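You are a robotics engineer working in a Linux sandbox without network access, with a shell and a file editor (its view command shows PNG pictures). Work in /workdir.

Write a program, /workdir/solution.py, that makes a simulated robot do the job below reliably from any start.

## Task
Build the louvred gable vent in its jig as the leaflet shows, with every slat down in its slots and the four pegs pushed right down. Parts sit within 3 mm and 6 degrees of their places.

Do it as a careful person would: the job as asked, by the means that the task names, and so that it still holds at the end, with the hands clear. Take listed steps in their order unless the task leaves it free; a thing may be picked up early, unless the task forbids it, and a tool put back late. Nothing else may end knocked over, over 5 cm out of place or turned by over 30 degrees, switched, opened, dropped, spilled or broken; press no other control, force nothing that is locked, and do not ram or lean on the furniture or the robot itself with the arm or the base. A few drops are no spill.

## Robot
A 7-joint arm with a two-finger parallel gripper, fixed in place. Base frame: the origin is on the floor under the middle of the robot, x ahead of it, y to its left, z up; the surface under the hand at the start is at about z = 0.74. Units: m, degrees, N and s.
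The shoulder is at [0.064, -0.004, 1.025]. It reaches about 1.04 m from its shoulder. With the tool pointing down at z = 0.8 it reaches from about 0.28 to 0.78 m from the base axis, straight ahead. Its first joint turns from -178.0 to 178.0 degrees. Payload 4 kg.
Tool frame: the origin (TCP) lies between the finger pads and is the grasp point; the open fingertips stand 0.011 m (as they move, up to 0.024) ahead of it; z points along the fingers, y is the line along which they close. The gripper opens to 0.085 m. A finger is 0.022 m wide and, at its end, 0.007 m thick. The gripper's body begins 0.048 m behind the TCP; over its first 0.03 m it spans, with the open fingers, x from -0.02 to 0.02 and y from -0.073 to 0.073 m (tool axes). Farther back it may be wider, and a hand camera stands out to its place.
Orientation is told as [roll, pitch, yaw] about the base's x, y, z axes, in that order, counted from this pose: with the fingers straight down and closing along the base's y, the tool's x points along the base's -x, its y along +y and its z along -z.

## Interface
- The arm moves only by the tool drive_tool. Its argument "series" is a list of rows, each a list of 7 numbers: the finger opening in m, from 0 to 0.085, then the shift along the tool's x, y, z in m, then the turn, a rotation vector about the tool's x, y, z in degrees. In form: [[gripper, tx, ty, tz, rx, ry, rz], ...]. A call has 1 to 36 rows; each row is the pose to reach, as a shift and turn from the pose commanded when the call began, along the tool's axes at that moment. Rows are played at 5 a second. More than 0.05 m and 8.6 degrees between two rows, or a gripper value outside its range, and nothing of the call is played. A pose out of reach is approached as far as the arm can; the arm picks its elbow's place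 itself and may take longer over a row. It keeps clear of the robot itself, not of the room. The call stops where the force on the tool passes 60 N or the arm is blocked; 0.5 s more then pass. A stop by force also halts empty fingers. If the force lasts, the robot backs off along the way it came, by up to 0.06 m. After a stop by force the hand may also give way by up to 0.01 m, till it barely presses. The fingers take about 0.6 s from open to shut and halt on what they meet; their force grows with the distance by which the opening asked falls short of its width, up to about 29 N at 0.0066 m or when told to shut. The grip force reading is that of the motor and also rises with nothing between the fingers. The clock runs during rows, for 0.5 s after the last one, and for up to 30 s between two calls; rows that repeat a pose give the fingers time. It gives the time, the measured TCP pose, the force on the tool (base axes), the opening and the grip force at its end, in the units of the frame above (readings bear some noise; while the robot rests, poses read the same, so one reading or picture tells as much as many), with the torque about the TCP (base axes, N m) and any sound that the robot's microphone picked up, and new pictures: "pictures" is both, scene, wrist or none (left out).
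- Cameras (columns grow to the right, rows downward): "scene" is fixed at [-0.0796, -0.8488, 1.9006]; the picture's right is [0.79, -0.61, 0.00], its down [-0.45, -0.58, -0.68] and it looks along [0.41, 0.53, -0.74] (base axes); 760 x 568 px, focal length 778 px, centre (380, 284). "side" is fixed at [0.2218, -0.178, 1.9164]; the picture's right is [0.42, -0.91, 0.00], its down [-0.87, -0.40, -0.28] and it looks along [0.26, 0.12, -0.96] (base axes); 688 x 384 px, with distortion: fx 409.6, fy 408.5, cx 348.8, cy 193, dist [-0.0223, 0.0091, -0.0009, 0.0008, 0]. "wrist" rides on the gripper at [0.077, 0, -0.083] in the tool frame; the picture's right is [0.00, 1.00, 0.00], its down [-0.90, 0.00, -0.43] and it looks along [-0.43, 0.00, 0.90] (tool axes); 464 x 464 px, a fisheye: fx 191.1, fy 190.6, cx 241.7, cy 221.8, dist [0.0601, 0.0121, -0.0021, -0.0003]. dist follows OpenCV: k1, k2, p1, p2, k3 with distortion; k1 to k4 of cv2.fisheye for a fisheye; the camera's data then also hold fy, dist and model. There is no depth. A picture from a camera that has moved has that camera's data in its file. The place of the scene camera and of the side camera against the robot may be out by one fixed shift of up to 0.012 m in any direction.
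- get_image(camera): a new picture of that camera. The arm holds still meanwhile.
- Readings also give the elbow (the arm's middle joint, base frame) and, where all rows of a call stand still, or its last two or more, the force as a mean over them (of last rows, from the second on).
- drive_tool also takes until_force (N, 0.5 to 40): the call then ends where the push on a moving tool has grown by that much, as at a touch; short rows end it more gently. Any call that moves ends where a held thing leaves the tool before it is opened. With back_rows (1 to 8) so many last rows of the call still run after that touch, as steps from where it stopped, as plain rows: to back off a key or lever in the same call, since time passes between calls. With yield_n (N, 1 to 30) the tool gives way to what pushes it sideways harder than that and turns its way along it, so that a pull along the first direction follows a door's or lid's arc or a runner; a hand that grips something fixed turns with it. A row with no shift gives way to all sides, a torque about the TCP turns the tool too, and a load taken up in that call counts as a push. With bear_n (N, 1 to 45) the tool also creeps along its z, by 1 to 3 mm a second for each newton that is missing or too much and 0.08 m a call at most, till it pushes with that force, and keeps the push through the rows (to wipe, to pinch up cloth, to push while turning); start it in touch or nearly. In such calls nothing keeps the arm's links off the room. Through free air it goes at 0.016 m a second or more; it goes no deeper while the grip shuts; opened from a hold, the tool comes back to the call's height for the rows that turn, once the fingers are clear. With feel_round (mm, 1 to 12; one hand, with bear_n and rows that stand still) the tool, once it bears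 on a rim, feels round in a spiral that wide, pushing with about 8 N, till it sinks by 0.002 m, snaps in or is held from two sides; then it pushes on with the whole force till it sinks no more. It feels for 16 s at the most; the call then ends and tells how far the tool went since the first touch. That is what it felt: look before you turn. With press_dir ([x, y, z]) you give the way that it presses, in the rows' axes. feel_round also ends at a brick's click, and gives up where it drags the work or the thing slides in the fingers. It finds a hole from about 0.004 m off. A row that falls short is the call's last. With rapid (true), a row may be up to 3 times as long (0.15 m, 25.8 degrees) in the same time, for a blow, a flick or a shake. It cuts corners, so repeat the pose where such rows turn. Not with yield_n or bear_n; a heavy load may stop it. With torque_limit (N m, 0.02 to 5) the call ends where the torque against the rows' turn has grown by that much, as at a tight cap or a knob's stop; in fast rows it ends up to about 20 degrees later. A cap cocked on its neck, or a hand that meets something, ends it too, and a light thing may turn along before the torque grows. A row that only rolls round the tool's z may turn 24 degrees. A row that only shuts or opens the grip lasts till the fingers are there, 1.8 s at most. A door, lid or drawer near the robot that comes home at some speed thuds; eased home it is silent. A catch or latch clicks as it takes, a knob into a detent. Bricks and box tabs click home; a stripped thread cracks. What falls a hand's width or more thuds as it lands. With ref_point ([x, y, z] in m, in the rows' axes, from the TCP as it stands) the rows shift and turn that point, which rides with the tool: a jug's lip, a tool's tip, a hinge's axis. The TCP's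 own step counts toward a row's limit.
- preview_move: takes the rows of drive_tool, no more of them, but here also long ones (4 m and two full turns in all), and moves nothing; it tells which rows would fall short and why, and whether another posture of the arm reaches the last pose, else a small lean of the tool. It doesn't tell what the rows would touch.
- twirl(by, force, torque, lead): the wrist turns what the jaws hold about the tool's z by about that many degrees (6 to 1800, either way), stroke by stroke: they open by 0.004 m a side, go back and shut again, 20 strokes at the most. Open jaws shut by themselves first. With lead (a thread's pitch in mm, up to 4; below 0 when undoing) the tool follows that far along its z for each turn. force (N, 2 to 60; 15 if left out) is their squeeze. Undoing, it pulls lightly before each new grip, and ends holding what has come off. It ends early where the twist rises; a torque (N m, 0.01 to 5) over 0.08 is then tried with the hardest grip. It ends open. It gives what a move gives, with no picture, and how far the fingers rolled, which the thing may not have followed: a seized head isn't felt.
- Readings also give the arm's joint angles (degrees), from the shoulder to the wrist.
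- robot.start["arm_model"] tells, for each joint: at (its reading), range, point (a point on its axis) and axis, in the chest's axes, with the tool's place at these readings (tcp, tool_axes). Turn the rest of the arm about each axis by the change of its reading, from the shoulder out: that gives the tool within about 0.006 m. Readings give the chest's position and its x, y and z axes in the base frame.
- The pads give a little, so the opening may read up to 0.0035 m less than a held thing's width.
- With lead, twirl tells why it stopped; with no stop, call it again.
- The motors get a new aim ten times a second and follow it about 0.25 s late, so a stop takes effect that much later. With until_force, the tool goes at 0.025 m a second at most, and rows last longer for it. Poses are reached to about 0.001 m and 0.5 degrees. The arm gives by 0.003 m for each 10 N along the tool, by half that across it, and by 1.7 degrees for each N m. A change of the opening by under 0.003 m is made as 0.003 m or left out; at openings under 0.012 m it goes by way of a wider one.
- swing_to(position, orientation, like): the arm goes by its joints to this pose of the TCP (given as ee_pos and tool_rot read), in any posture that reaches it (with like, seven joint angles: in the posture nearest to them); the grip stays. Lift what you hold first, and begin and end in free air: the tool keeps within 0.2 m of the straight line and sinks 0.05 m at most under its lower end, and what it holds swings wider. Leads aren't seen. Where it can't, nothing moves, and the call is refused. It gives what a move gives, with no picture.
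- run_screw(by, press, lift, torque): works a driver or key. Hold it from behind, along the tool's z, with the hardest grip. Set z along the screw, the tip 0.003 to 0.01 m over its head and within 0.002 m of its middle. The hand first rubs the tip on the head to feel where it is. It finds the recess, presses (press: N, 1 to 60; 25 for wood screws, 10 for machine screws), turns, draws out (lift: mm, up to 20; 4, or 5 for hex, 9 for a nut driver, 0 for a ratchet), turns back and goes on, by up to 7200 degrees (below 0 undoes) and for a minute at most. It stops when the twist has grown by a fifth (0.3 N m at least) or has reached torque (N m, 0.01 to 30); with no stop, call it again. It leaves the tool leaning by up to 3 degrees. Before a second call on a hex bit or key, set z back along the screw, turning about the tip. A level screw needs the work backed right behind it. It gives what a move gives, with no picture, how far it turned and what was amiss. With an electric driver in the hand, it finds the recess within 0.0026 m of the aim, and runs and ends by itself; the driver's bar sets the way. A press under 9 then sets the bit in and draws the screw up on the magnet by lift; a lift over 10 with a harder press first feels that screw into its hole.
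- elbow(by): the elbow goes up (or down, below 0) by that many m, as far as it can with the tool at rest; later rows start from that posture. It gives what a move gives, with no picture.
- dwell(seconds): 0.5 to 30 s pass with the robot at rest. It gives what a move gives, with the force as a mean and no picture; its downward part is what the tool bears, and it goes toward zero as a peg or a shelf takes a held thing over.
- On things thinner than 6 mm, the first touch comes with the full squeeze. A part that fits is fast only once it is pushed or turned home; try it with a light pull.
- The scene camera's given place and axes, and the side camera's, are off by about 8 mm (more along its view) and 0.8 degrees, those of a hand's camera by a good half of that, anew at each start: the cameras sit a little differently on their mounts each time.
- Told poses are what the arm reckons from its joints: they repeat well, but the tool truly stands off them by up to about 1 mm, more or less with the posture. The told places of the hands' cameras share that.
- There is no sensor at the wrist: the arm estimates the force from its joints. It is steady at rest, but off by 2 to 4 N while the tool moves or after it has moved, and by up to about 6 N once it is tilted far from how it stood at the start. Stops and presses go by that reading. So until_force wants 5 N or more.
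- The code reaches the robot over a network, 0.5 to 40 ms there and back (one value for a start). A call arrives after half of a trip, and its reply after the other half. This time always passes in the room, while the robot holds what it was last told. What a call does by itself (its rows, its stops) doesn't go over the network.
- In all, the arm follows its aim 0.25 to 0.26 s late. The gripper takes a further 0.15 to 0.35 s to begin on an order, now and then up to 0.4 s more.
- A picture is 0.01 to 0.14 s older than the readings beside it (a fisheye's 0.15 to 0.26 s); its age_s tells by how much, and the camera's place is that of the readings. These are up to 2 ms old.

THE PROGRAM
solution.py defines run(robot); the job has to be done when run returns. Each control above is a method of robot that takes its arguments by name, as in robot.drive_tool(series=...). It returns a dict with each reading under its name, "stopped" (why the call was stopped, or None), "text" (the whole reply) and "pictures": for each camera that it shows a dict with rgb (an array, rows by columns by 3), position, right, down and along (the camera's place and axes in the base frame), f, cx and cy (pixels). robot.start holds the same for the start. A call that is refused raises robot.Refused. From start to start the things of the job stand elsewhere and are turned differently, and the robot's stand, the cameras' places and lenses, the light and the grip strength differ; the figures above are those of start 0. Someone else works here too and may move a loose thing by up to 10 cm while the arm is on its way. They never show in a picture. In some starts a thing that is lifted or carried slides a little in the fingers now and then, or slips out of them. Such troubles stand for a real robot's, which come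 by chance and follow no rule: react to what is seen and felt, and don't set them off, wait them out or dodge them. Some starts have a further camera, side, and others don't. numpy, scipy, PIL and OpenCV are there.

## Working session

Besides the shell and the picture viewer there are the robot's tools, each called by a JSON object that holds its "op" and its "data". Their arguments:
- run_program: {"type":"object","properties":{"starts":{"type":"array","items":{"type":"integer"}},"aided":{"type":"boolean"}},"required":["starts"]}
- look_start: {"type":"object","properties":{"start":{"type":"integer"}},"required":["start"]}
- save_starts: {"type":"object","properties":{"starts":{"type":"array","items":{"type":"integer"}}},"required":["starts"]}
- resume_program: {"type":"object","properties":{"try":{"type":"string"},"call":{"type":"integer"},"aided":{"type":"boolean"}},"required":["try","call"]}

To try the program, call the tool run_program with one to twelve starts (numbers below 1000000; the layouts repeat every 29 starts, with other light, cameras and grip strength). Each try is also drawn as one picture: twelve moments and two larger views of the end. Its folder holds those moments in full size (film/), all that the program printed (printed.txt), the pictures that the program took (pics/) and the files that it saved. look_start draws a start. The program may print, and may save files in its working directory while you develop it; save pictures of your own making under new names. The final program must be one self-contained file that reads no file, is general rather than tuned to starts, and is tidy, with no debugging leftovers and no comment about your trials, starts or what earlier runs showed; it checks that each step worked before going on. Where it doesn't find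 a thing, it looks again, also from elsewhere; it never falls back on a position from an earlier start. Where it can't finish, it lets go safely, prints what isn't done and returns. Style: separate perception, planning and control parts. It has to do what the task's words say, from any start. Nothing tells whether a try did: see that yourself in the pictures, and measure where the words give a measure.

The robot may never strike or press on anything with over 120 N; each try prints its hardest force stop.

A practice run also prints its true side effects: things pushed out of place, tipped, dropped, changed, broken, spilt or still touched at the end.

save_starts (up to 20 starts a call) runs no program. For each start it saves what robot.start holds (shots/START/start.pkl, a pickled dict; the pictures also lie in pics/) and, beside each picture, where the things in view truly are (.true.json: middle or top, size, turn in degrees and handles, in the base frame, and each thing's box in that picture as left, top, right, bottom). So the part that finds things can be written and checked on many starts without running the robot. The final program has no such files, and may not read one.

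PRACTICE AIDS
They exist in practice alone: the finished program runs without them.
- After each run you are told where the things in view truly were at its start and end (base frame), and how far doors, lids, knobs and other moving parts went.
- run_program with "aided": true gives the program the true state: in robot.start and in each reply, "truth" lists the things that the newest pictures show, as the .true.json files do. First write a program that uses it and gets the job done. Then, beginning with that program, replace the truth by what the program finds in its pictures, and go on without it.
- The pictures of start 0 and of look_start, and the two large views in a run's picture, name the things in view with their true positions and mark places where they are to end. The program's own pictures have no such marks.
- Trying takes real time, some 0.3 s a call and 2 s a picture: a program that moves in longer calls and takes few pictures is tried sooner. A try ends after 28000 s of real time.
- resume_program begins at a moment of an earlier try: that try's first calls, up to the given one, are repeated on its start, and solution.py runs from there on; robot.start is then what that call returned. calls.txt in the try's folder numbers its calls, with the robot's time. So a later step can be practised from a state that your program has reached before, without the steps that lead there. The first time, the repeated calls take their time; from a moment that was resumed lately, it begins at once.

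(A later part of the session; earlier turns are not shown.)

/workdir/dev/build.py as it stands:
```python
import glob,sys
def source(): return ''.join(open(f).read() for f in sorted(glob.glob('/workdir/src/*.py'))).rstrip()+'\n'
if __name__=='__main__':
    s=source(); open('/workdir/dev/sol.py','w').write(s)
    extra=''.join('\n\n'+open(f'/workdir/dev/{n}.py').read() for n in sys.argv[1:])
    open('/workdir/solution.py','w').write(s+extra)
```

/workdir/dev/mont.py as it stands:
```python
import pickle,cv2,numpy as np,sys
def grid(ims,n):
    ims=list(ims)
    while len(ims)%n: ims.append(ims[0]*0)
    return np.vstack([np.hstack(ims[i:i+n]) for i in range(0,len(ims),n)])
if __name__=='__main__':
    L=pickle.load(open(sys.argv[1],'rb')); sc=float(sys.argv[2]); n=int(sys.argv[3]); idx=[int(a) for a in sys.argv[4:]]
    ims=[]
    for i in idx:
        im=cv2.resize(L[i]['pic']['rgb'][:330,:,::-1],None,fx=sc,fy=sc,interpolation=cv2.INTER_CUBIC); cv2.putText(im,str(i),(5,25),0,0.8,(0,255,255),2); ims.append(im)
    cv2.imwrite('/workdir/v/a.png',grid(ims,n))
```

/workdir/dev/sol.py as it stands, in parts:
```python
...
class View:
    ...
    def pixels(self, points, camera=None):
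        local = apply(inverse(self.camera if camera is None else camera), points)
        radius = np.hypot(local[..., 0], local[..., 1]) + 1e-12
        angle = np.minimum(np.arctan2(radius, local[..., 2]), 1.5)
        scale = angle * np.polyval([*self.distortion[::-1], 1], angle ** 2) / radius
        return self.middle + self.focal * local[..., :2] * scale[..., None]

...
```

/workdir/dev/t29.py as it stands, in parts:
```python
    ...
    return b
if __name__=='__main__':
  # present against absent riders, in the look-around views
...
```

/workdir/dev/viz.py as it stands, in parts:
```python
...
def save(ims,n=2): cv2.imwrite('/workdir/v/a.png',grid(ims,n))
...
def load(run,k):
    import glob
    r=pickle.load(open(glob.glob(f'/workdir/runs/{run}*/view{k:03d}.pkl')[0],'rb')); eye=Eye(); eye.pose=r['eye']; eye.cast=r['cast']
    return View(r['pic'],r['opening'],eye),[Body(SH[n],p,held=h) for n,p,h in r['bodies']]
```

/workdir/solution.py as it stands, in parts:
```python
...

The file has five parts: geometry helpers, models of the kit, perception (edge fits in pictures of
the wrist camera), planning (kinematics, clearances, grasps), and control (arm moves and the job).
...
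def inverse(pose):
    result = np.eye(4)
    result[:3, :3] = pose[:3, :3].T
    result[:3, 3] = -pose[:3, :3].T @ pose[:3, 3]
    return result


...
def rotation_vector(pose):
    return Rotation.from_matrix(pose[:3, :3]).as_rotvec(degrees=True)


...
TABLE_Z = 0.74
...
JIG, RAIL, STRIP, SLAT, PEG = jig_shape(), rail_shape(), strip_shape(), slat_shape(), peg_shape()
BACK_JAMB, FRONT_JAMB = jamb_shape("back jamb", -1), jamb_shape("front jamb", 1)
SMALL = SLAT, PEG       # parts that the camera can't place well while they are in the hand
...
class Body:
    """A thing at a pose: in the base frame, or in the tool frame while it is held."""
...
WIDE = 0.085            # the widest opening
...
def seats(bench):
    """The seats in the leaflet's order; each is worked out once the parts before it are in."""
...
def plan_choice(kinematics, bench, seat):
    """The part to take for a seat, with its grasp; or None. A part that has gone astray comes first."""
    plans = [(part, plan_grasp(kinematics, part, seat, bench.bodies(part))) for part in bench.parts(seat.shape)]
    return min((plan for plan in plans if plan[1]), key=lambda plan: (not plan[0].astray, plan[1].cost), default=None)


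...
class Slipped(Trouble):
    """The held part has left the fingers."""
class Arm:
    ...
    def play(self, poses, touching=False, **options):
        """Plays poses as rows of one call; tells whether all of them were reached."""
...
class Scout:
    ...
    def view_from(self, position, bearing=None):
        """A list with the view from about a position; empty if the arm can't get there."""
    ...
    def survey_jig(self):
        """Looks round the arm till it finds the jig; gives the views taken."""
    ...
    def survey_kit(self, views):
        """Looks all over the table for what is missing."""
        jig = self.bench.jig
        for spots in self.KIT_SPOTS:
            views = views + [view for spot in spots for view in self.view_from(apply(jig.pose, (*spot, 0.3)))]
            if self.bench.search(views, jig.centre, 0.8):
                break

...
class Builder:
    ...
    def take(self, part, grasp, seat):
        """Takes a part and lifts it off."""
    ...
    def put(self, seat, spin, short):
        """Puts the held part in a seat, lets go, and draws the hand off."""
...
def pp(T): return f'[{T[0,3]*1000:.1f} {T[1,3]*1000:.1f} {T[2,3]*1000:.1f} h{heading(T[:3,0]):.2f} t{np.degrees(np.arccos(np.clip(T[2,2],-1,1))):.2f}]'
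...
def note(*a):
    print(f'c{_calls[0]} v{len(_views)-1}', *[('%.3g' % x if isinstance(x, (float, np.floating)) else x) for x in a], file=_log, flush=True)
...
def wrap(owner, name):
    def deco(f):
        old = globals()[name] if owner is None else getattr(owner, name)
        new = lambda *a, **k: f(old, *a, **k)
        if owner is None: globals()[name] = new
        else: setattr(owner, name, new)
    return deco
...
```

```bash
cd /workdir/dev; cat > x_fall.py <<'E'
# practice only: lets parts fall on their way, and records where they land
_drop = {'row': None}
_rng = [None]
@wrap(Arm, 'play')
def _(old, self, poses, touching=False, **options):
    k = _drop['row']
    if k is None or options or not self.holding or len(poses) < 2:
        return old(self, poses, touching, **options)
    _drop['row'] = None
    k = min(k, len(poses) - 1); start = self.aim
    rows = []
    for i, pose in enumerate(poses[:k + 1]):
        step = inverse(start) @ pose
        rows.append([float(v) for v in (self.grip if i < k - 2 else min(WIDE, self.holding + 0.005), *step[:3, 3], *rotation_vector(step))])
    self.reading = self.robot.drive_tool(series=rows); self.aim = self.pose; self.holding = 0.0
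    old(self, [self.aim] * 3); note('DROPPED at row', k, pp(self.pose))
    raise Slipped('dropped for practice')
@wrap(Builder, '__init__')
def _(old, self, robot):
    old(self, robot); _rng[0] = np.random.default_rng(int(abs(robot.start['pictures']['scene']['rgb'].astype(int).sum())))
def _arm_drop(): _drop['row'] = int(min(18, 3 + _rng[0].exponential(4)))
E
cat > x_falls.py <<'E'
@wrap(Builder, 'build')
def _(old, self):
    self.scout.survey_kit(self.scout.survey_jig()); b = self.bench
    for seat in seats(b):
        if seat.label in ('front jamb', 'slat 1', 'slat 4', 'rail 1', 'rail 2', 'cover strip 1', 'peg 1', 'peg 2'):
            try:
                c = plan_choice(self.kinematics, b, seat)
                if c:
                    self.take(*c, seat); _arm_drop(); self.put(seat, self.grasp.seated, self.grasp.short)
            except Slipped:
                middle = (self.arm.pose @ self.held.pose)[:3, 3]; held = self.held; self.held = None; last = self.arm.pose @ held.pose
                k = len(_views); seen = {}
                for x, y in ((0.08, 0), (0, 0.08), (-0.08, 0), (0, -0.08)):
                    self.scout.view_from((middle[0] + x, middle[1] + y, TABLE_Z + 0.24))
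                self.arm.play([self.arm.aim], pictures='both')
                pickle.dump(dict(shape=held.shape.name, last=last, origin=self.origin.pose, views=list(range(k, len(_views))), truth=self.arm.reading.get('truth'), scene=self.arm.reading['pictures']['scene']['rgb']), open(f'fall{k:03d}.pkl', 'wb'))
            except Trouble: pass
        b.seated.append(Body(seat.shape, seat.pose)); b.seated[-1].fake = True
@wrap(Bench, 'bodies')
def _(old, self, *w): return [x for x in old(self, *w) if not getattr(x, 'fake', False)]
E
python3 build.py x_dev x_fall x_falls; python3 -c "
import ast;ast.parse(open('/workdir/solution.py').read())"
```

```text
(no output)
```

{"op": "run_program", "data": {"starts": [100,101,102,103,104,105,107,108,109,110], "aided": true}}

```text
start 100: the program ran to its end; ended at 299 s after 161 calls; force stops 0; side effects: none; picture: runs/015_start100/film.png
truly, at the start (base frame, m): front jamb middle [0.378, -0.052, 0.765], turned -99.0 degrees; louvre slat middle [0.677, 0.424, 0.776], turned -118.0 degrees; louvre slat middle [0.66, 0.392, 0.776], turned -118.0 degrees; louvre slat middle [0.644, 0.36, 0.776], turned -118.0 degrees; louvre slat middle [0.627, 0.328, 0.776], turned -118.0 degrees; louvre slat middle [0.61, 0.296, 0.776], turned -118.0 degrees; louvre slat middle [0.593, 0.265, 0.776], turned -118.0 degrees; notched rail middle [0.547, -0.25, 0.765], turned -15.0 degrees; notched rail middle [0.502, -0.327, 0.765], turned 6.0 degrees; cover strip middle [0.459, -0.398, 0.747], turned -1.0 degrees; cover strip middle [0.482, -0.501, 0.747], turned 1.0 degrees; tall peg middle [0.426, 0.319, 0.79], turned -116.0 degrees; tall peg middle [0.41, 0.287, 0.79], turned -116.0 degrees; tall peg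 middle [0.395, 0.254, 0.79], turned -116.0 degrees; tall peg middle [0.379, 0.222, 0.79], turned -116.0 degrees; narrow peg block middle [0.402, 0.27, 0.756], turned -116.0 degrees
truly, at the end (base frame, m): front jamb middle [0.325, -0.042, 0.752], turned -96.0 degrees; louvre slat middle [0.677, 0.424, 0.776], turned -118.0 degrees; louvre slat middle [0.66, 0.392, 0.776], turned -118.0 degrees; louvre slat middle [0.644, 0.36, 0.776], turned -118.0 degrees; louvre slat middle [0.627, 0.328, 0.776], turned -118.0 degrees; louvre slat middle [0.61, 0.296, 0.776], turned -118.0 degrees; louvre slat middle [0.593, 0.265, 0.776], turned -118.0 degrees; notched rail middle [0.549, -0.252, 0.765], turned -15.0 degrees; notched rail middle [0.499, -0.315, 0.765], turned -5.0 degrees; cover strip middle [0.543, -0.292, 0.756], turned -7.0 degrees; cover strip middle [0.482, -0.501, 0.747], turned 1.0 degrees; tall peg middle [0.426, 0.319, 0.79], turned -116.0 degrees; tall peg middle [0.41, 0.286, 0.79], turned -116.0 degrees; tall peg middle [0.395, 0.251, 0.791], turned -116.0 degrees; tall peg middle [0.412, 0.145, 0.746], turned 131.0 degrees; narrow peg block middle [0.402, 0.27, 0.756], turned -116.0 degrees

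start 101: the program ran to its end; ended at 329 s after 187 calls; force stops 0; side effects: none; picture: runs/015_start101/film.png
truly, at the start (base frame, m): front jamb middle [0.448, 0.2, 0.765], turned -44.0 degrees; louvre slat middle [0.174, 0.764, 0.776], turned -66.0 degrees; louvre slat middle [0.189, 0.731, 0.776], turned -66.0 degrees; louvre slat middle [0.204, 0.699, 0.776], turned -66.0 degrees; louvre slat middle [0.218, 0.666, 0.776], turned -66.0 degrees; louvre slat middle [0.233, 0.633, 0.776], turned -66.0 degrees; louvre slat middle [0.248, 0.6, 0.776], turned -66.0 degrees; notched rail middle [0.557, 0.269, 0.765], turned 17.0 degrees; notched rail middle [0.685, 0.214, 0.765], turned 54.0 degrees; cover strip middle [0.847, 0.2, 0.747], turned -134.0 degrees; cover strip middle [0.695, 0.125, 0.747], turned 45.0 degrees; tall peg middle [0.122, 0.566, 0.79], turned -64.0 degrees; tall peg middle [0.137, 0.534, 0.79], turned -64.0 degrees; tall peg middle [0.153, 0.501, 0.79], turned -64.0 degrees; tall peg middle [0.169, 0.469, 0.79], turned -64.0 degrees; back jamb middle [0.489, 0.518, 0.777], turned -45.0 degrees
truly, at the end (base frame, m): front jamb middle [0.413, 0.221, 0.752], turned -48.0 degrees; louvre slat middle [0.174, 0.764, 0.776], turned -66.0 degrees; louvre slat middle [0.189, 0.731, 0.776], turned -66.0 degrees; louvre slat middle [0.204, 0.698, 0.776], turned -66.0 degrees; louvre slat middle [0.218, 0.666, 0.776], turned -66.0 degrees; louvre slat middle [0.254, 0.614, 0.794], turned -65.0 degrees; louvre slat middle [0.249, 0.6, 0.776], turned -66.0 degrees; notched rail middle [0.569, 0.213, 0.765], turned 23.0 degrees; notched rail middle [0.682, 0.206, 0.765], turned 51.0 degrees; cover strip middle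 [0.847, 0.2, 0.747], turned -134.0 degrees; cover strip middle [0.695, 0.125, 0.747], turned 45.0 degrees; tall peg middle [0.122, 0.566, 0.79], turned -64.0 degrees; tall peg middle [0.137, 0.534, 0.79], turned -64.0 degrees; tall peg middle [0.235, 0.538, 0.746], turned -54.0 degrees; tall peg middle [0.205, 0.487, 0.783], turned -92.0 degrees; narrow peg block middle [0.145, 0.517, 0.756], turned -64.0 degrees

start 102: the program ran to its end; ended at 351 s after 201 calls; force stops 0; side effects: none; picture: runs/015_start102/film.png
truly, at the start (base frame, m): front jamb middle [0.321, -0.27, 0.765], turned -83.0 degrees; louvre slat middle [0.508, 0.233, 0.776], turned -66.0 degrees; louvre slat middle [0.523, 0.201, 0.776], turned -66.0 degrees; louvre slat middle [0.538, 0.168, 0.776], turned -66.0 degrees; louvre slat middle [0.552, 0.135, 0.776], turned -66.0 degrees; louvre slat middle [0.567, 0.102, 0.776], turned -66.0 degrees; louvre slat middle [0.582, 0.069, 0.776], turned -66.0 degrees; notched rail middle [0.524, -0.406, 0.765], turned 169.0 degrees; notched rail middle [0.604, -0.486, 0.765], turned -9.0 degrees; cover strip middle [0.508, -0.711, 0.747], turned -9.0 degrees; cover strip middle [0.448, -0.567, 0.747], turned -2.0 degrees; tall peg middle [0.335, 0.095, 0.79], turned -78.0 degrees; tall peg middle [0.343, 0.06, 0.79], turned -78.0 degrees; tall peg middle [0.35, 0.024, 0.79], turned -78.0 degrees; tall peg middle [0.358, -0.011, 0.79], turned -78.0 degrees; slat block middle [0.545, 0.151, 0.753], turned -66.0 degrees
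truly, at the end (base frame, m): front jamb middle [0.392, -0.207, 0.752], turned -87.0 degrees; louvre slat middle [0.509, 0.234, 0.776], turned -66.0 degrees; louvre slat middle [0.548, 0.148, 0.79], turned -66.0 degrees; louvre slat middle [0.537, 0.169, 0.776], turned -66.0 degrees; louvre slat middle [0.553, 0.133, 0.776], turned -66.0 degrees; louvre slat middle [0.567, 0.102, 0.776], turned -66.0 degrees; louvre slat middle [0.582, 0.069, 0.776], turned -66.0 degrees; notched rail middle [0.516, -0.427, 0.752], turned 177.0 degrees; notched rail middle [0.605, -0.135, 0.827], turned -3.0 degrees; cover strip middle [0.508, -0.711, 0.747], turned -9.0 degrees; cover strip middle [0.469, -0.543, 0.747], turned -5.0 degrees; tall peg middle [0.336, 0.095, 0.79], turned -78.0 degrees; tall peg middle [0.343, 0.06, 0.79], turned -78.0 degrees; tall peg middle [0.401, 0.018, 0.783], turned -90.0 degrees; tall peg middle [0.462, -0.097, 0.758], turned -88.0 degrees; narrow peg block middle [0.347, 0.042, 0.756], turned -78.0 degrees

start 103: the program ran to its end; ended at 305 s after 164 calls; force stops 0; side effects: none; picture: runs/015_start103/film.png
truly, at the start (base frame, m): front jamb middle [0.326, -0.026, 0.765], turned 94.0 degrees; louvre slat middle [0.618, 0.452, 0.776], turned -94.0 degrees; louvre slat middle [0.616, 0.416, 0.776], turned -94.0 degrees; louvre slat middle [0.614, 0.38, 0.776], turned -94.0 degrees; louvre slat middle [0.611, 0.344, 0.776], turned -94.0 degrees; louvre slat middle [0.609, 0.308, 0.776], turned -94.0 degrees; louvre slat middle [0.607, 0.272, 0.776], turned -94.0 degrees; notched rail middle [0.506, -0.222, 0.765], turned 8.0 degrees; notched rail middle [0.476, -0.29, 0.765], turned 1.0 degrees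; cover strip middle [0.532, -0.352, 0.747], turned 0.0 degrees; cover strip middle [0.469, -0.458, 0.747], turned 178.0 degrees; tall peg middle [0.417, 0.378, 0.79], turned -89.0 degrees; tall peg middle [0.418, 0.342, 0.79], turned -89.0 degrees; tall peg middle [0.418, 0.306, 0.79], turned -89.0 degrees; tall peg middle [0.419, 0.27, 0.79], turned -89.0 degrees; back jamb middle [0.612, 0.02, 0.777], turned -90.0 degrees
truly, at the end (base frame, m): front jamb middle [0.324, -0.031, 0.765], turned 97.0 degrees; louvre slat middle [0.618, 0.452, 0.776], turned -94.0 degrees; louvre slat middle [0.616, 0.416, 0.776], turned -94.0 degrees; louvre slat middle [0.614, 0.38, 0.776], turned -94.0 degrees; louvre slat middle [0.611, 0.344, 0.776], turned -94.0 degrees; louvre slat middle [0.609, 0.308, 0.776], turned -94.0 degrees; louvre slat middle [0.607, 0.272, 0.776], turned -94.0 degrees; notched rail middle [0.527, -0.232, 0.764], turned 0.0 degrees; notched rail middle [0.513, -0.188, 0.763], turned 0.0 degrees; cover strip middle [0.535, -0.351, 0.747], turned 1.0 degrees; cover strip middle [0.469, -0.458, 0.747], turned 178.0 degrees; tall peg middle [0.417, 0.378, 0.79], turned -89.0 degrees; tall peg middle [0.418, 0.342, 0.79], turned -89.0 degrees; tall peg middle [0.432, 0.302, 0.815], turned -100.0 degrees; tall peg middle [0.42, 0.27, 0.79], turned -94.0 degrees; narrow peg block middle [0.418, 0.324, 0.756], turned -89.0 degrees

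start 104: the program ran to its end; ended at 348 s after 200 calls; force stops 0; side effects: none; picture: runs/015_start104/film.png
truly, at the start (base frame, m): front jamb middle [0.427, 0.273, 0.765], turned -38.0 degrees; louvre slat middle [0.251, 0.696, 0.776], turned -46.0 degrees; louvre slat middle [0.276, 0.67, 0.776], turned -46.0 degrees; louvre slat middle [0.301, 0.644, 0.776], turned -46.0 degrees; louvre slat middle [0.326, 0.618, 0.776], turned -46.0 degrees; louvre slat middle [0.351, 0.592, 0.776], turned -46.0 degrees; louvre slat middle [0.376, 0.567, 0.776], turned -46.0 degrees; notched rail middle [0.679, 0.241, 0.765], turned 50.0 degrees; notched rail middle [0.712, 0.184, 0.765], turned 42.0 degrees; cover strip middle [0.734, 0.13, 0.747], turned 45.0 degrees; cover strip middle [0.853, 0.055, 0.747], turned 42.0 degrees; tall peg middle [0.15, 0.533, 0.79], turned -37.0 degrees; tall peg middle [0.179, 0.511, 0.79], turned -37.0 degrees; tall peg middle [0.208, 0.49, 0.79], turned -37.0 degrees; tall peg middle [0.236, 0.468, 0.79], turned -37.0 degrees; narrow peg block middle [0.193, 0.501, 0.756], turned -37.0 degrees
truly, at the end (base frame, m): front jamb middle [0.43, 0.285, 0.758], turned -45.0 degrees; louvre slat middle [0.251, 0.696, 0.776], turned -46.0 degrees; louvre slat middle [0.276, 0.67, 0.776], turned -46.0 degrees; louvre slat middle [0.301, 0.644, 0.776], turned -46.0 degrees; louvre slat middle [0.326, 0.618, 0.776], turned -46.0 degrees; louvre slat middle [0.435, 0.508, 0.793], turned -32.0 degrees; louvre slat middle [0.391, 0.55, 0.768], turned -46.0 degrees; notched rail middle [0.594, 0.298, 0.797], turned 44.0 degrees; notched rail middle [0.673, 0.253, 0.765], turned 40.0 degrees; cover strip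 middle [0.723, 0.163, 0.747], turned 38.0 degrees; cover strip middle [0.853, 0.055, 0.747], turned 42.0 degrees; tall peg middle [0.151, 0.533, 0.79], turned -37.0 degrees; tall peg middle [0.179, 0.511, 0.79], turned -37.0 degrees; tall peg middle [0.234, 0.506, 0.783], turned -60.0 degrees; tall peg middle [0.308, 0.495, 0.751], turned 71.0 degrees; narrow peg block middle [0.193, 0.5, 0.756], turned -37.0 degrees

start 105: the program ran to its end; ended at 167 s after 84 calls; force stops 0; side effects: none; picture: runs/015_start105/film.png
truly, at the start (base frame, m): front jamb middle [0.385, 0.209, 0.765], turned -52.0 degrees; louvre slat middle [0.212, 0.697, 0.776], turned -46.0 degrees; louvre slat middle [0.237, 0.671, 0.776], turned -46.0 degrees; louvre slat middle [0.262, 0.645, 0.776], turned -46.0 degrees; louvre slat middle [0.287, 0.619, 0.776], turned -46.0 degrees; louvre slat middle [0.311, 0.593, 0.776], turned -46.0 degrees; louvre slat middle [0.336, 0.567, 0.776], turned -46.0 degrees; notched rail middle [0.617, 0.116, 0.765], turned 33.0 degrees; notched rail middle [0.696, 0.079, 0.765], turned 43.0 degrees; cover strip middle [0.77, 0.06, 0.747], turned 39.0 degrees; cover strip middle [0.829, -0.063, 0.747], turned -140.0 degrees; tall peg middle [0.127, 0.457, 0.79], turned -24.0 degrees; tall peg middle [0.16, 0.442, 0.79], turned -24.0 degrees; tall peg middle [0.193, 0.427, 0.79], turned -24.0 degrees; tall peg middle [0.226, 0.413, 0.79], turned -24.0 degrees; narrow peg block middle [0.177, 0.435, 0.756], turned -24.0 degrees
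truly, at the end (base frame, m): front jamb middle [0.331, 0.161, 0.752], turned -47.0 degrees; louvre slat middle [0.212, 0.697, 0.776], turned -46.0 degrees; louvre slat middle [0.237, 0.671, 0.776], turned -46.0 degrees; louvre slat middle [0.262, 0.645, 0.776], turned -46.0 degrees; louvre slat middle [0.287, 0.619, 0.776], turned -46.0 degrees; louvre slat middle [0.311, 0.593, 0.776], turned -46.0 degrees; louvre slat middle [0.356, 0.538, 0.768], turned -45.0 degrees; notched rail middle [0.617, 0.116, 0.765], turned 33.0 degrees; notched rail middle [0.696, 0.079, 0.765], turned 43.0 degrees; cover strip middle [0.77, 0.06, 0.747], turned 39.0 degrees; cover strip middle [0.829, -0.063, 0.747], turned -140.0 degrees; tall peg middle [0.127, 0.457, 0.79], turned -24.0 degrees; tall peg middle [0.16, 0.442, 0.79], turned -24.0 degrees; tall peg middle [0.193, 0.427, 0.79], turned -24.0 degrees; tall peg middle [0.226, 0.413, 0.79], turned -24.0 degrees; slat block middle [0.274, 0.632, 0.753], turned -46.0 degrees
Not done: finding the kit and all steps after it, because the arm was stopped on its way.

start 107: the program ran to its end; ended at 339 s after 200 calls; force stops 0; side effects: none; picture: runs/015_start107/film.png
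truly, at the start (base frame, m): front jamb middle [0.356, 0.174, 0.765], turned 133.0 degrees; louvre slat middle [0.149, 0.61, 0.776], turned -11.0 degrees; louvre slat middle [0.184, 0.603, 0.776], turned -11.0 degrees; louvre slat middle [0.219, 0.596, 0.776], turned -11.0 degrees; louvre slat middle [0.255, 0.59, 0.776], turned -11.0 degrees; louvre slat middle [0.29, 0.583, 0.776], turned -11.0 degrees; louvre slat middle [0.325, 0.576, 0.776], turned -11.0 degrees; notched rail middle [0.685, 0.216, 0.765], turned 41.0 degrees; notched rail middle [0.744, 0.129, 0.765], turned 41.0 degrees; cover strip middle [0.719, 0.031, 0.747], turned 45.0 degrees; cover strip middle [0.885, 0.035, 0.747], turned 45.0 degrees; tall peg middle [0.142, 0.413, 0.79], turned -47.0 degrees; tall peg middle [0.166, 0.387, 0.79], turned -47.0 degrees; tall peg middle [0.191, 0.36, 0.79], turned -47.0 degrees; tall peg middle [0.216, 0.334, 0.79], turned -47.0 degrees; narrow peg block middle [0.179, 0.373, 0.756], turned -47.0 degrees
truly, at the end (base frame, m): front jamb middle [0.321, 0.153, 0.752], turned 114.0 degrees; louvre slat middle [0.149, 0.61, 0.776], turned -11.0 degrees; louvre slat middle [0.184, 0.603, 0.776], turned -11.0 degrees; louvre slat middle [0.219, 0.596, 0.776], turned -11.0 degrees; louvre slat middle [0.255, 0.589, 0.776], turned -11.0 degrees; louvre slat middle [0.38, 0.497, 0.75], turned -45.0 degrees; louvre slat middle [0.325, 0.572, 0.776], turned -11.0 degrees; notched rail middle [0.704, 0.193, 0.752], turned 43.0 degrees; notched rail middle [0.725, 0.148, 0.765], turned 40.0 degrees; cover strip middle [0.717, 0.031, 0.747], turned 45.0 degrees; cover strip middle [0.885, 0.035, 0.747], turned 45.0 degrees; tall peg middle [0.142, 0.413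, 0.79], turned -47.0 degrees; tall peg middle [0.166, 0.386, 0.79], turned -47.0 degrees; tall peg middle [0.213, 0.383, 0.783], turned -44.0 degrees; tall peg middle [0.272, 0.36, 0.783], turned -49.0 degrees; narrow peg block middle [0.179, 0.373, 0.756], turned -47.0 degrees

start 108: the program ran to its end; ended at 356 s after 200 calls; force stops 0; side effects: none; picture: runs/015_start108/film.png
truly, at the start (base frame, m): front jamb middle [0.327, 0.239, 0.765], turned -32.0 degrees; louvre slat middle [0.164, 0.617, 0.776], turned -19.0 degrees; louvre slat middle [0.198, 0.605, 0.776], turned -19.0 degrees; louvre slat middle [0.232, 0.593, 0.776], turned -19.0 degrees; louvre slat middle [0.266, 0.581, 0.776], turned -19.0 degrees; louvre slat middle [0.3, 0.57, 0.776], turned -19.0 degrees; louvre slat middle [0.334, 0.558, 0.776], turned -19.0 degrees; notched rail middle [0.602, 0.093, 0.765], turned 40.0 degrees; notched rail middle [0.679, 0.064, 0.765], turned 44.0 degrees; cover strip middle [0.759, 0.052, 0.747], turned 44.0 degrees; cover strip middle [0.826, -0.027, 0.747], turned 33.0 degrees; tall peg middle [0.134, 0.48, 0.79], turned -45.0 degrees; tall peg middle [0.16, 0.454, 0.79], turned -45.0 degrees; tall peg middle [0.185, 0.429, 0.79], turned -45.0 degrees; tall peg middle [0.21, 0.403, 0.79], turned -45.0 degrees; narrow peg block middle [0.172, 0.441, 0.756], turned -45.0 degrees
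truly, at the end (base frame, m): front jamb middle [0.344, 0.246, 0.765], turned -31.0 degrees; louvre slat middle [0.165, 0.617, 0.776], turned -19.0 degrees; louvre slat middle [0.199, 0.605, 0.776], turned -19.0 degrees; louvre slat middle [0.233, 0.593, 0.776], turned -19.0 degrees; louvre slat middle [0.267, 0.581, 0.776], turned -19.0 degrees; louvre slat middle [0.3, 0.569, 0.776], turned -20.0 degrees; louvre slat middle [0.37, 0.497, 0.744], turned 134.0 degrees; notched rail middle [0.58, 0.239, 0.793], turned 29.0 degrees; notched rail middle [0.669, 0.113, 0.765], turned 47.0 degrees; cover strip middle [0.757, 0.074, 0.747], turned 36.0 degrees; cover strip middle [0.826, -0.027, 0.747], turned 33.0 degrees; tall peg middle [0.12, 0.489, 0.801], turned -28.0 degrees; tall peg middle [0.518, 0.468, 0.746], turned -135.0 degrees; tall peg middle [0.185, 0.429, 0.79], turned -45.0 degrees; tall peg middle [0.21, 0.403, 0.79], turned -45.0 degrees; back jamb middle [0.56, 0.377, 0.777], turned -45.0 degrees

start 109: the program ran to its end; ended at 309 s after 181 calls; force stops 0; side effects: none; picture: runs/015_start109/film.png
truly, at the start (base frame, m): front jamb middle [0.369, -0.039, 0.765], turned 95.0 degrees; louvre slat middle [0.686, 0.421, 0.776], turned -94.0 degrees; louvre slat middle [0.684, 0.385, 0.776], turned -94.0 degrees; louvre slat middle [0.681, 0.349, 0.776], turned -94.0 degrees; louvre slat middle [0.678, 0.313, 0.776], turned -94.0 degrees; louvre slat middle [0.675, 0.277, 0.776], turned -94.0 degrees; louvre slat middle [0.673, 0.241, 0.776], turned -94.0 degrees; notched rail middle [0.401, -0.252, 0.765], turned -11.0 degrees; notched rail middle [0.476, -0.337, 0.765], turned -4.0 degrees; cover strip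 middle [0.506, -0.392, 0.747], turned 0.0 degrees; cover strip middle [0.596, -0.551, 0.747], turned -4.0 degrees; tall peg middle [0.54, 0.332, 0.79], turned -129.0 degrees; tall peg middle [0.517, 0.304, 0.79], turned -129.0 degrees; tall peg middle [0.495, 0.276, 0.79], turned -129.0 degrees; tall peg middle [0.472, 0.248, 0.79], turned -129.0 degrees; back jamb middle [0.612, -0.03, 0.777], turned -90.0 degrees
truly, at the end (base frame, m): front jamb middle [0.308, -0.031, 0.752], turned 80.0 degrees; louvre slat middle [0.686, 0.421, 0.776], turned -94.0 degrees; louvre slat middle [0.684, 0.385, 0.776], turned -94.0 degrees; louvre slat middle [0.681, 0.349, 0.776], turned -94.0 degrees; louvre slat middle [0.678, 0.313, 0.776], turned -94.0 degrees; louvre slat middle [0.666, 0.189, 0.744], turned 81.0 degrees; louvre slat middle [0.675, 0.241, 0.776], turned -94.0 degrees; notched rail middle [0.404, -0.24, 0.765], turned -1.0 degrees; notched rail middle [0.486, -0.311, 0.752], turned -3.0 degrees; cover strip middle [0.505, -0.38, 0.747], turned -3.0 degrees; cover strip middle [0.596, -0.551, 0.747], turned -4.0 degrees; tall peg middle [0.54, 0.332, 0.79], turned -129.0 degrees; tall peg middle [0.517, 0.304, 0.79], turned -129.0 degrees; tall peg middle [0.495, 0.276, 0.791], turned -129.0 degrees; tall peg middle [0.543, 0.199, 0.746], turned 47.0 degrees; narrow peg block middle [0.506, 0.29, 0.756], turned -129.0 degrees

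start 110: the program ran to its end; ended at 362 s after 200 calls; force stops 0; side effects: none; picture: runs/015_start110/film.png
truly, at the start (base frame, m): front jamb middle [0.225, 0.372, 0.765], turned 133.0 degrees; louvre slat middle [0.283, 0.658, 0.776], turned -67.0 degrees; louvre slat middle [0.297, 0.625, 0.776], turned -67.0 degrees; louvre slat middle [0.311, 0.592, 0.776], turned -67.0 degrees; louvre slat middle [0.325, 0.559, 0.776], turned -67.0 degrees; louvre slat middle [0.338, 0.526, 0.776], turned -67.0 degrees; louvre slat middle [0.352, 0.492, 0.776], turned -67.0 degrees; notched rail middle [0.485, 0.175, 0.765], turned -56.0 degrees; notched rail middle [0.733, 0.193, 0.765], turned 23.0 degrees; cover strip middle [0.762, 0.079, 0.747], turned 44.0 degrees; cover strip middle [0.823, -0.005, 0.747], turned -141.0 degrees; tall peg middle [0.19, 0.505, 0.79], turned -52.0 degrees; tall peg middle [0.213, 0.476, 0.79], turned -52.0 degrees; tall peg middle [0.235, 0.448, 0.79], turned -52.0 degrees; tall peg middle [0.257, 0.42, 0.79], turned -52.0 degrees; back jamb middle [0.595, 0.412, 0.777], turned -45.0 degrees
truly, at the end (base frame, m): front jamb middle [0.224, 0.361, 0.752], turned 136.0 degrees; louvre slat middle [0.283, 0.658, 0.776], turned -67.0 degrees; louvre slat middle [0.298, 0.626, 0.776], turned -68.0 degrees; louvre slat middle [0.311, 0.592, 0.776], turned -67.0 degrees; louvre slat middle [0.325, 0.559, 0.776], turned -67.0 degrees; louvre slat middle [0.338, 0.526, 0.776], turned -67.0 degrees; louvre slat middle [0.352, 0.492, 0.776], turned -67.0 degrees; notched rail middle [0.483, 0.22, 0.752], turned -42.0 degrees; notched rail middle [0.63, 0.275, 0.794], turned 19.0 degrees; cover strip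 middle [0.758, 0.085, 0.756], turned 36.0 degrees; cover strip middle [0.823, -0.005, 0.747], turned -141.0 degrees; tall peg middle [0.452, 0.438, 0.758], turned 34.0 degrees; tall peg middle [0.213, 0.477, 0.791], turned -60.0 degrees; tall peg middle [0.235, 0.448, 0.79], turned -52.0 degrees; tall peg middle [0.257, 0.42, 0.79], turned -52.0 degrees; narrow peg block middle [0.224, 0.462, 0.756], turned -52.0 degrees
```

```bash
cd /workdir/dev; cat > falls.py <<'E'
from viz import *
import glob,sys
NAMES={'front jamb':'front jamb','slat':'louvre slat','rail':'notched rail','cover strip':'cover strip','peg':'tall peg'}
def falls(shape=None,pat='015*'):
    out=[]
    for f in sorted(glob.glob(f'/workdir/runs/{pat}/fall*.pkl')):
        r=pickle.load(open(f,'rb')); r['run']=f.split('/')[3]; r['id']=r['run'][-3:]+'/'+f[-7:-4]
        if shape in (None,r['shape']) and r['views']: out.append(r)
    return out
if __name__=='__main__':
    ims=[]
    for r in [r for s in sys.argv[1:] for r in falls(s)]:
        v,B=load(r['run'],r['views'][-1]); best=None
        for k in r['views']:
            v,B=load(r['run'],k); u=v.pixels(np.array([*r['last'][:2,3],0.76])); d=np.linalg.norm(u-[240,170])
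            if best is None or d<best[0]: best=(d,v,u)
        _,v,u=best; x=int(np.clip(u[0]-130,0,204)); y=int(np.clip(u[1]-130,0,76))
        im=cv2.resize(v.rgb[y:y+260,x:x+260,::-1],None,fx=1.25,fy=1.25); cv2.putText(im,r['id'],(3,18),0,0.6,(0,255,255),2); ims.append(im)
    save(ims,6)
E
python3 falls.py peg slat; cp ../v/a.png ../v/b.png; python3 falls.py "front jamb" rail "cover strip"; python3 -c "
from falls import *
print(falls()[0]['truth'][0])"; tail -5 ../runs/015_start105/notes.txt | cut -c1-300
```

```text
{'name': 'front jamb', 'centre': [0.325, -0.042, 0.752], 'size': [0.328, 0.024, 0.05], 'yaw': -96.0, 'tilt': 90, 'foot_top_z': [0.74, 0.764]}
c75 v29   confirm slat rack 1 0.932 [-0.1 0.7 -0.1 | 0.00 0.00 0.07]
c78 v30   confirm slat 2 0.783 [-0.1 -0.4 -0.0 | 0.00 0.00 -0.42]
c82 v31 TROUBLE it slipped out of the fingers | None
c83 v31 TROUBLE the arm was stopped on its way | stopped in row 1: the held thing left the tool; the commanded pose is now the measured one
c84 v31 end 167 23.2 MB 230
```

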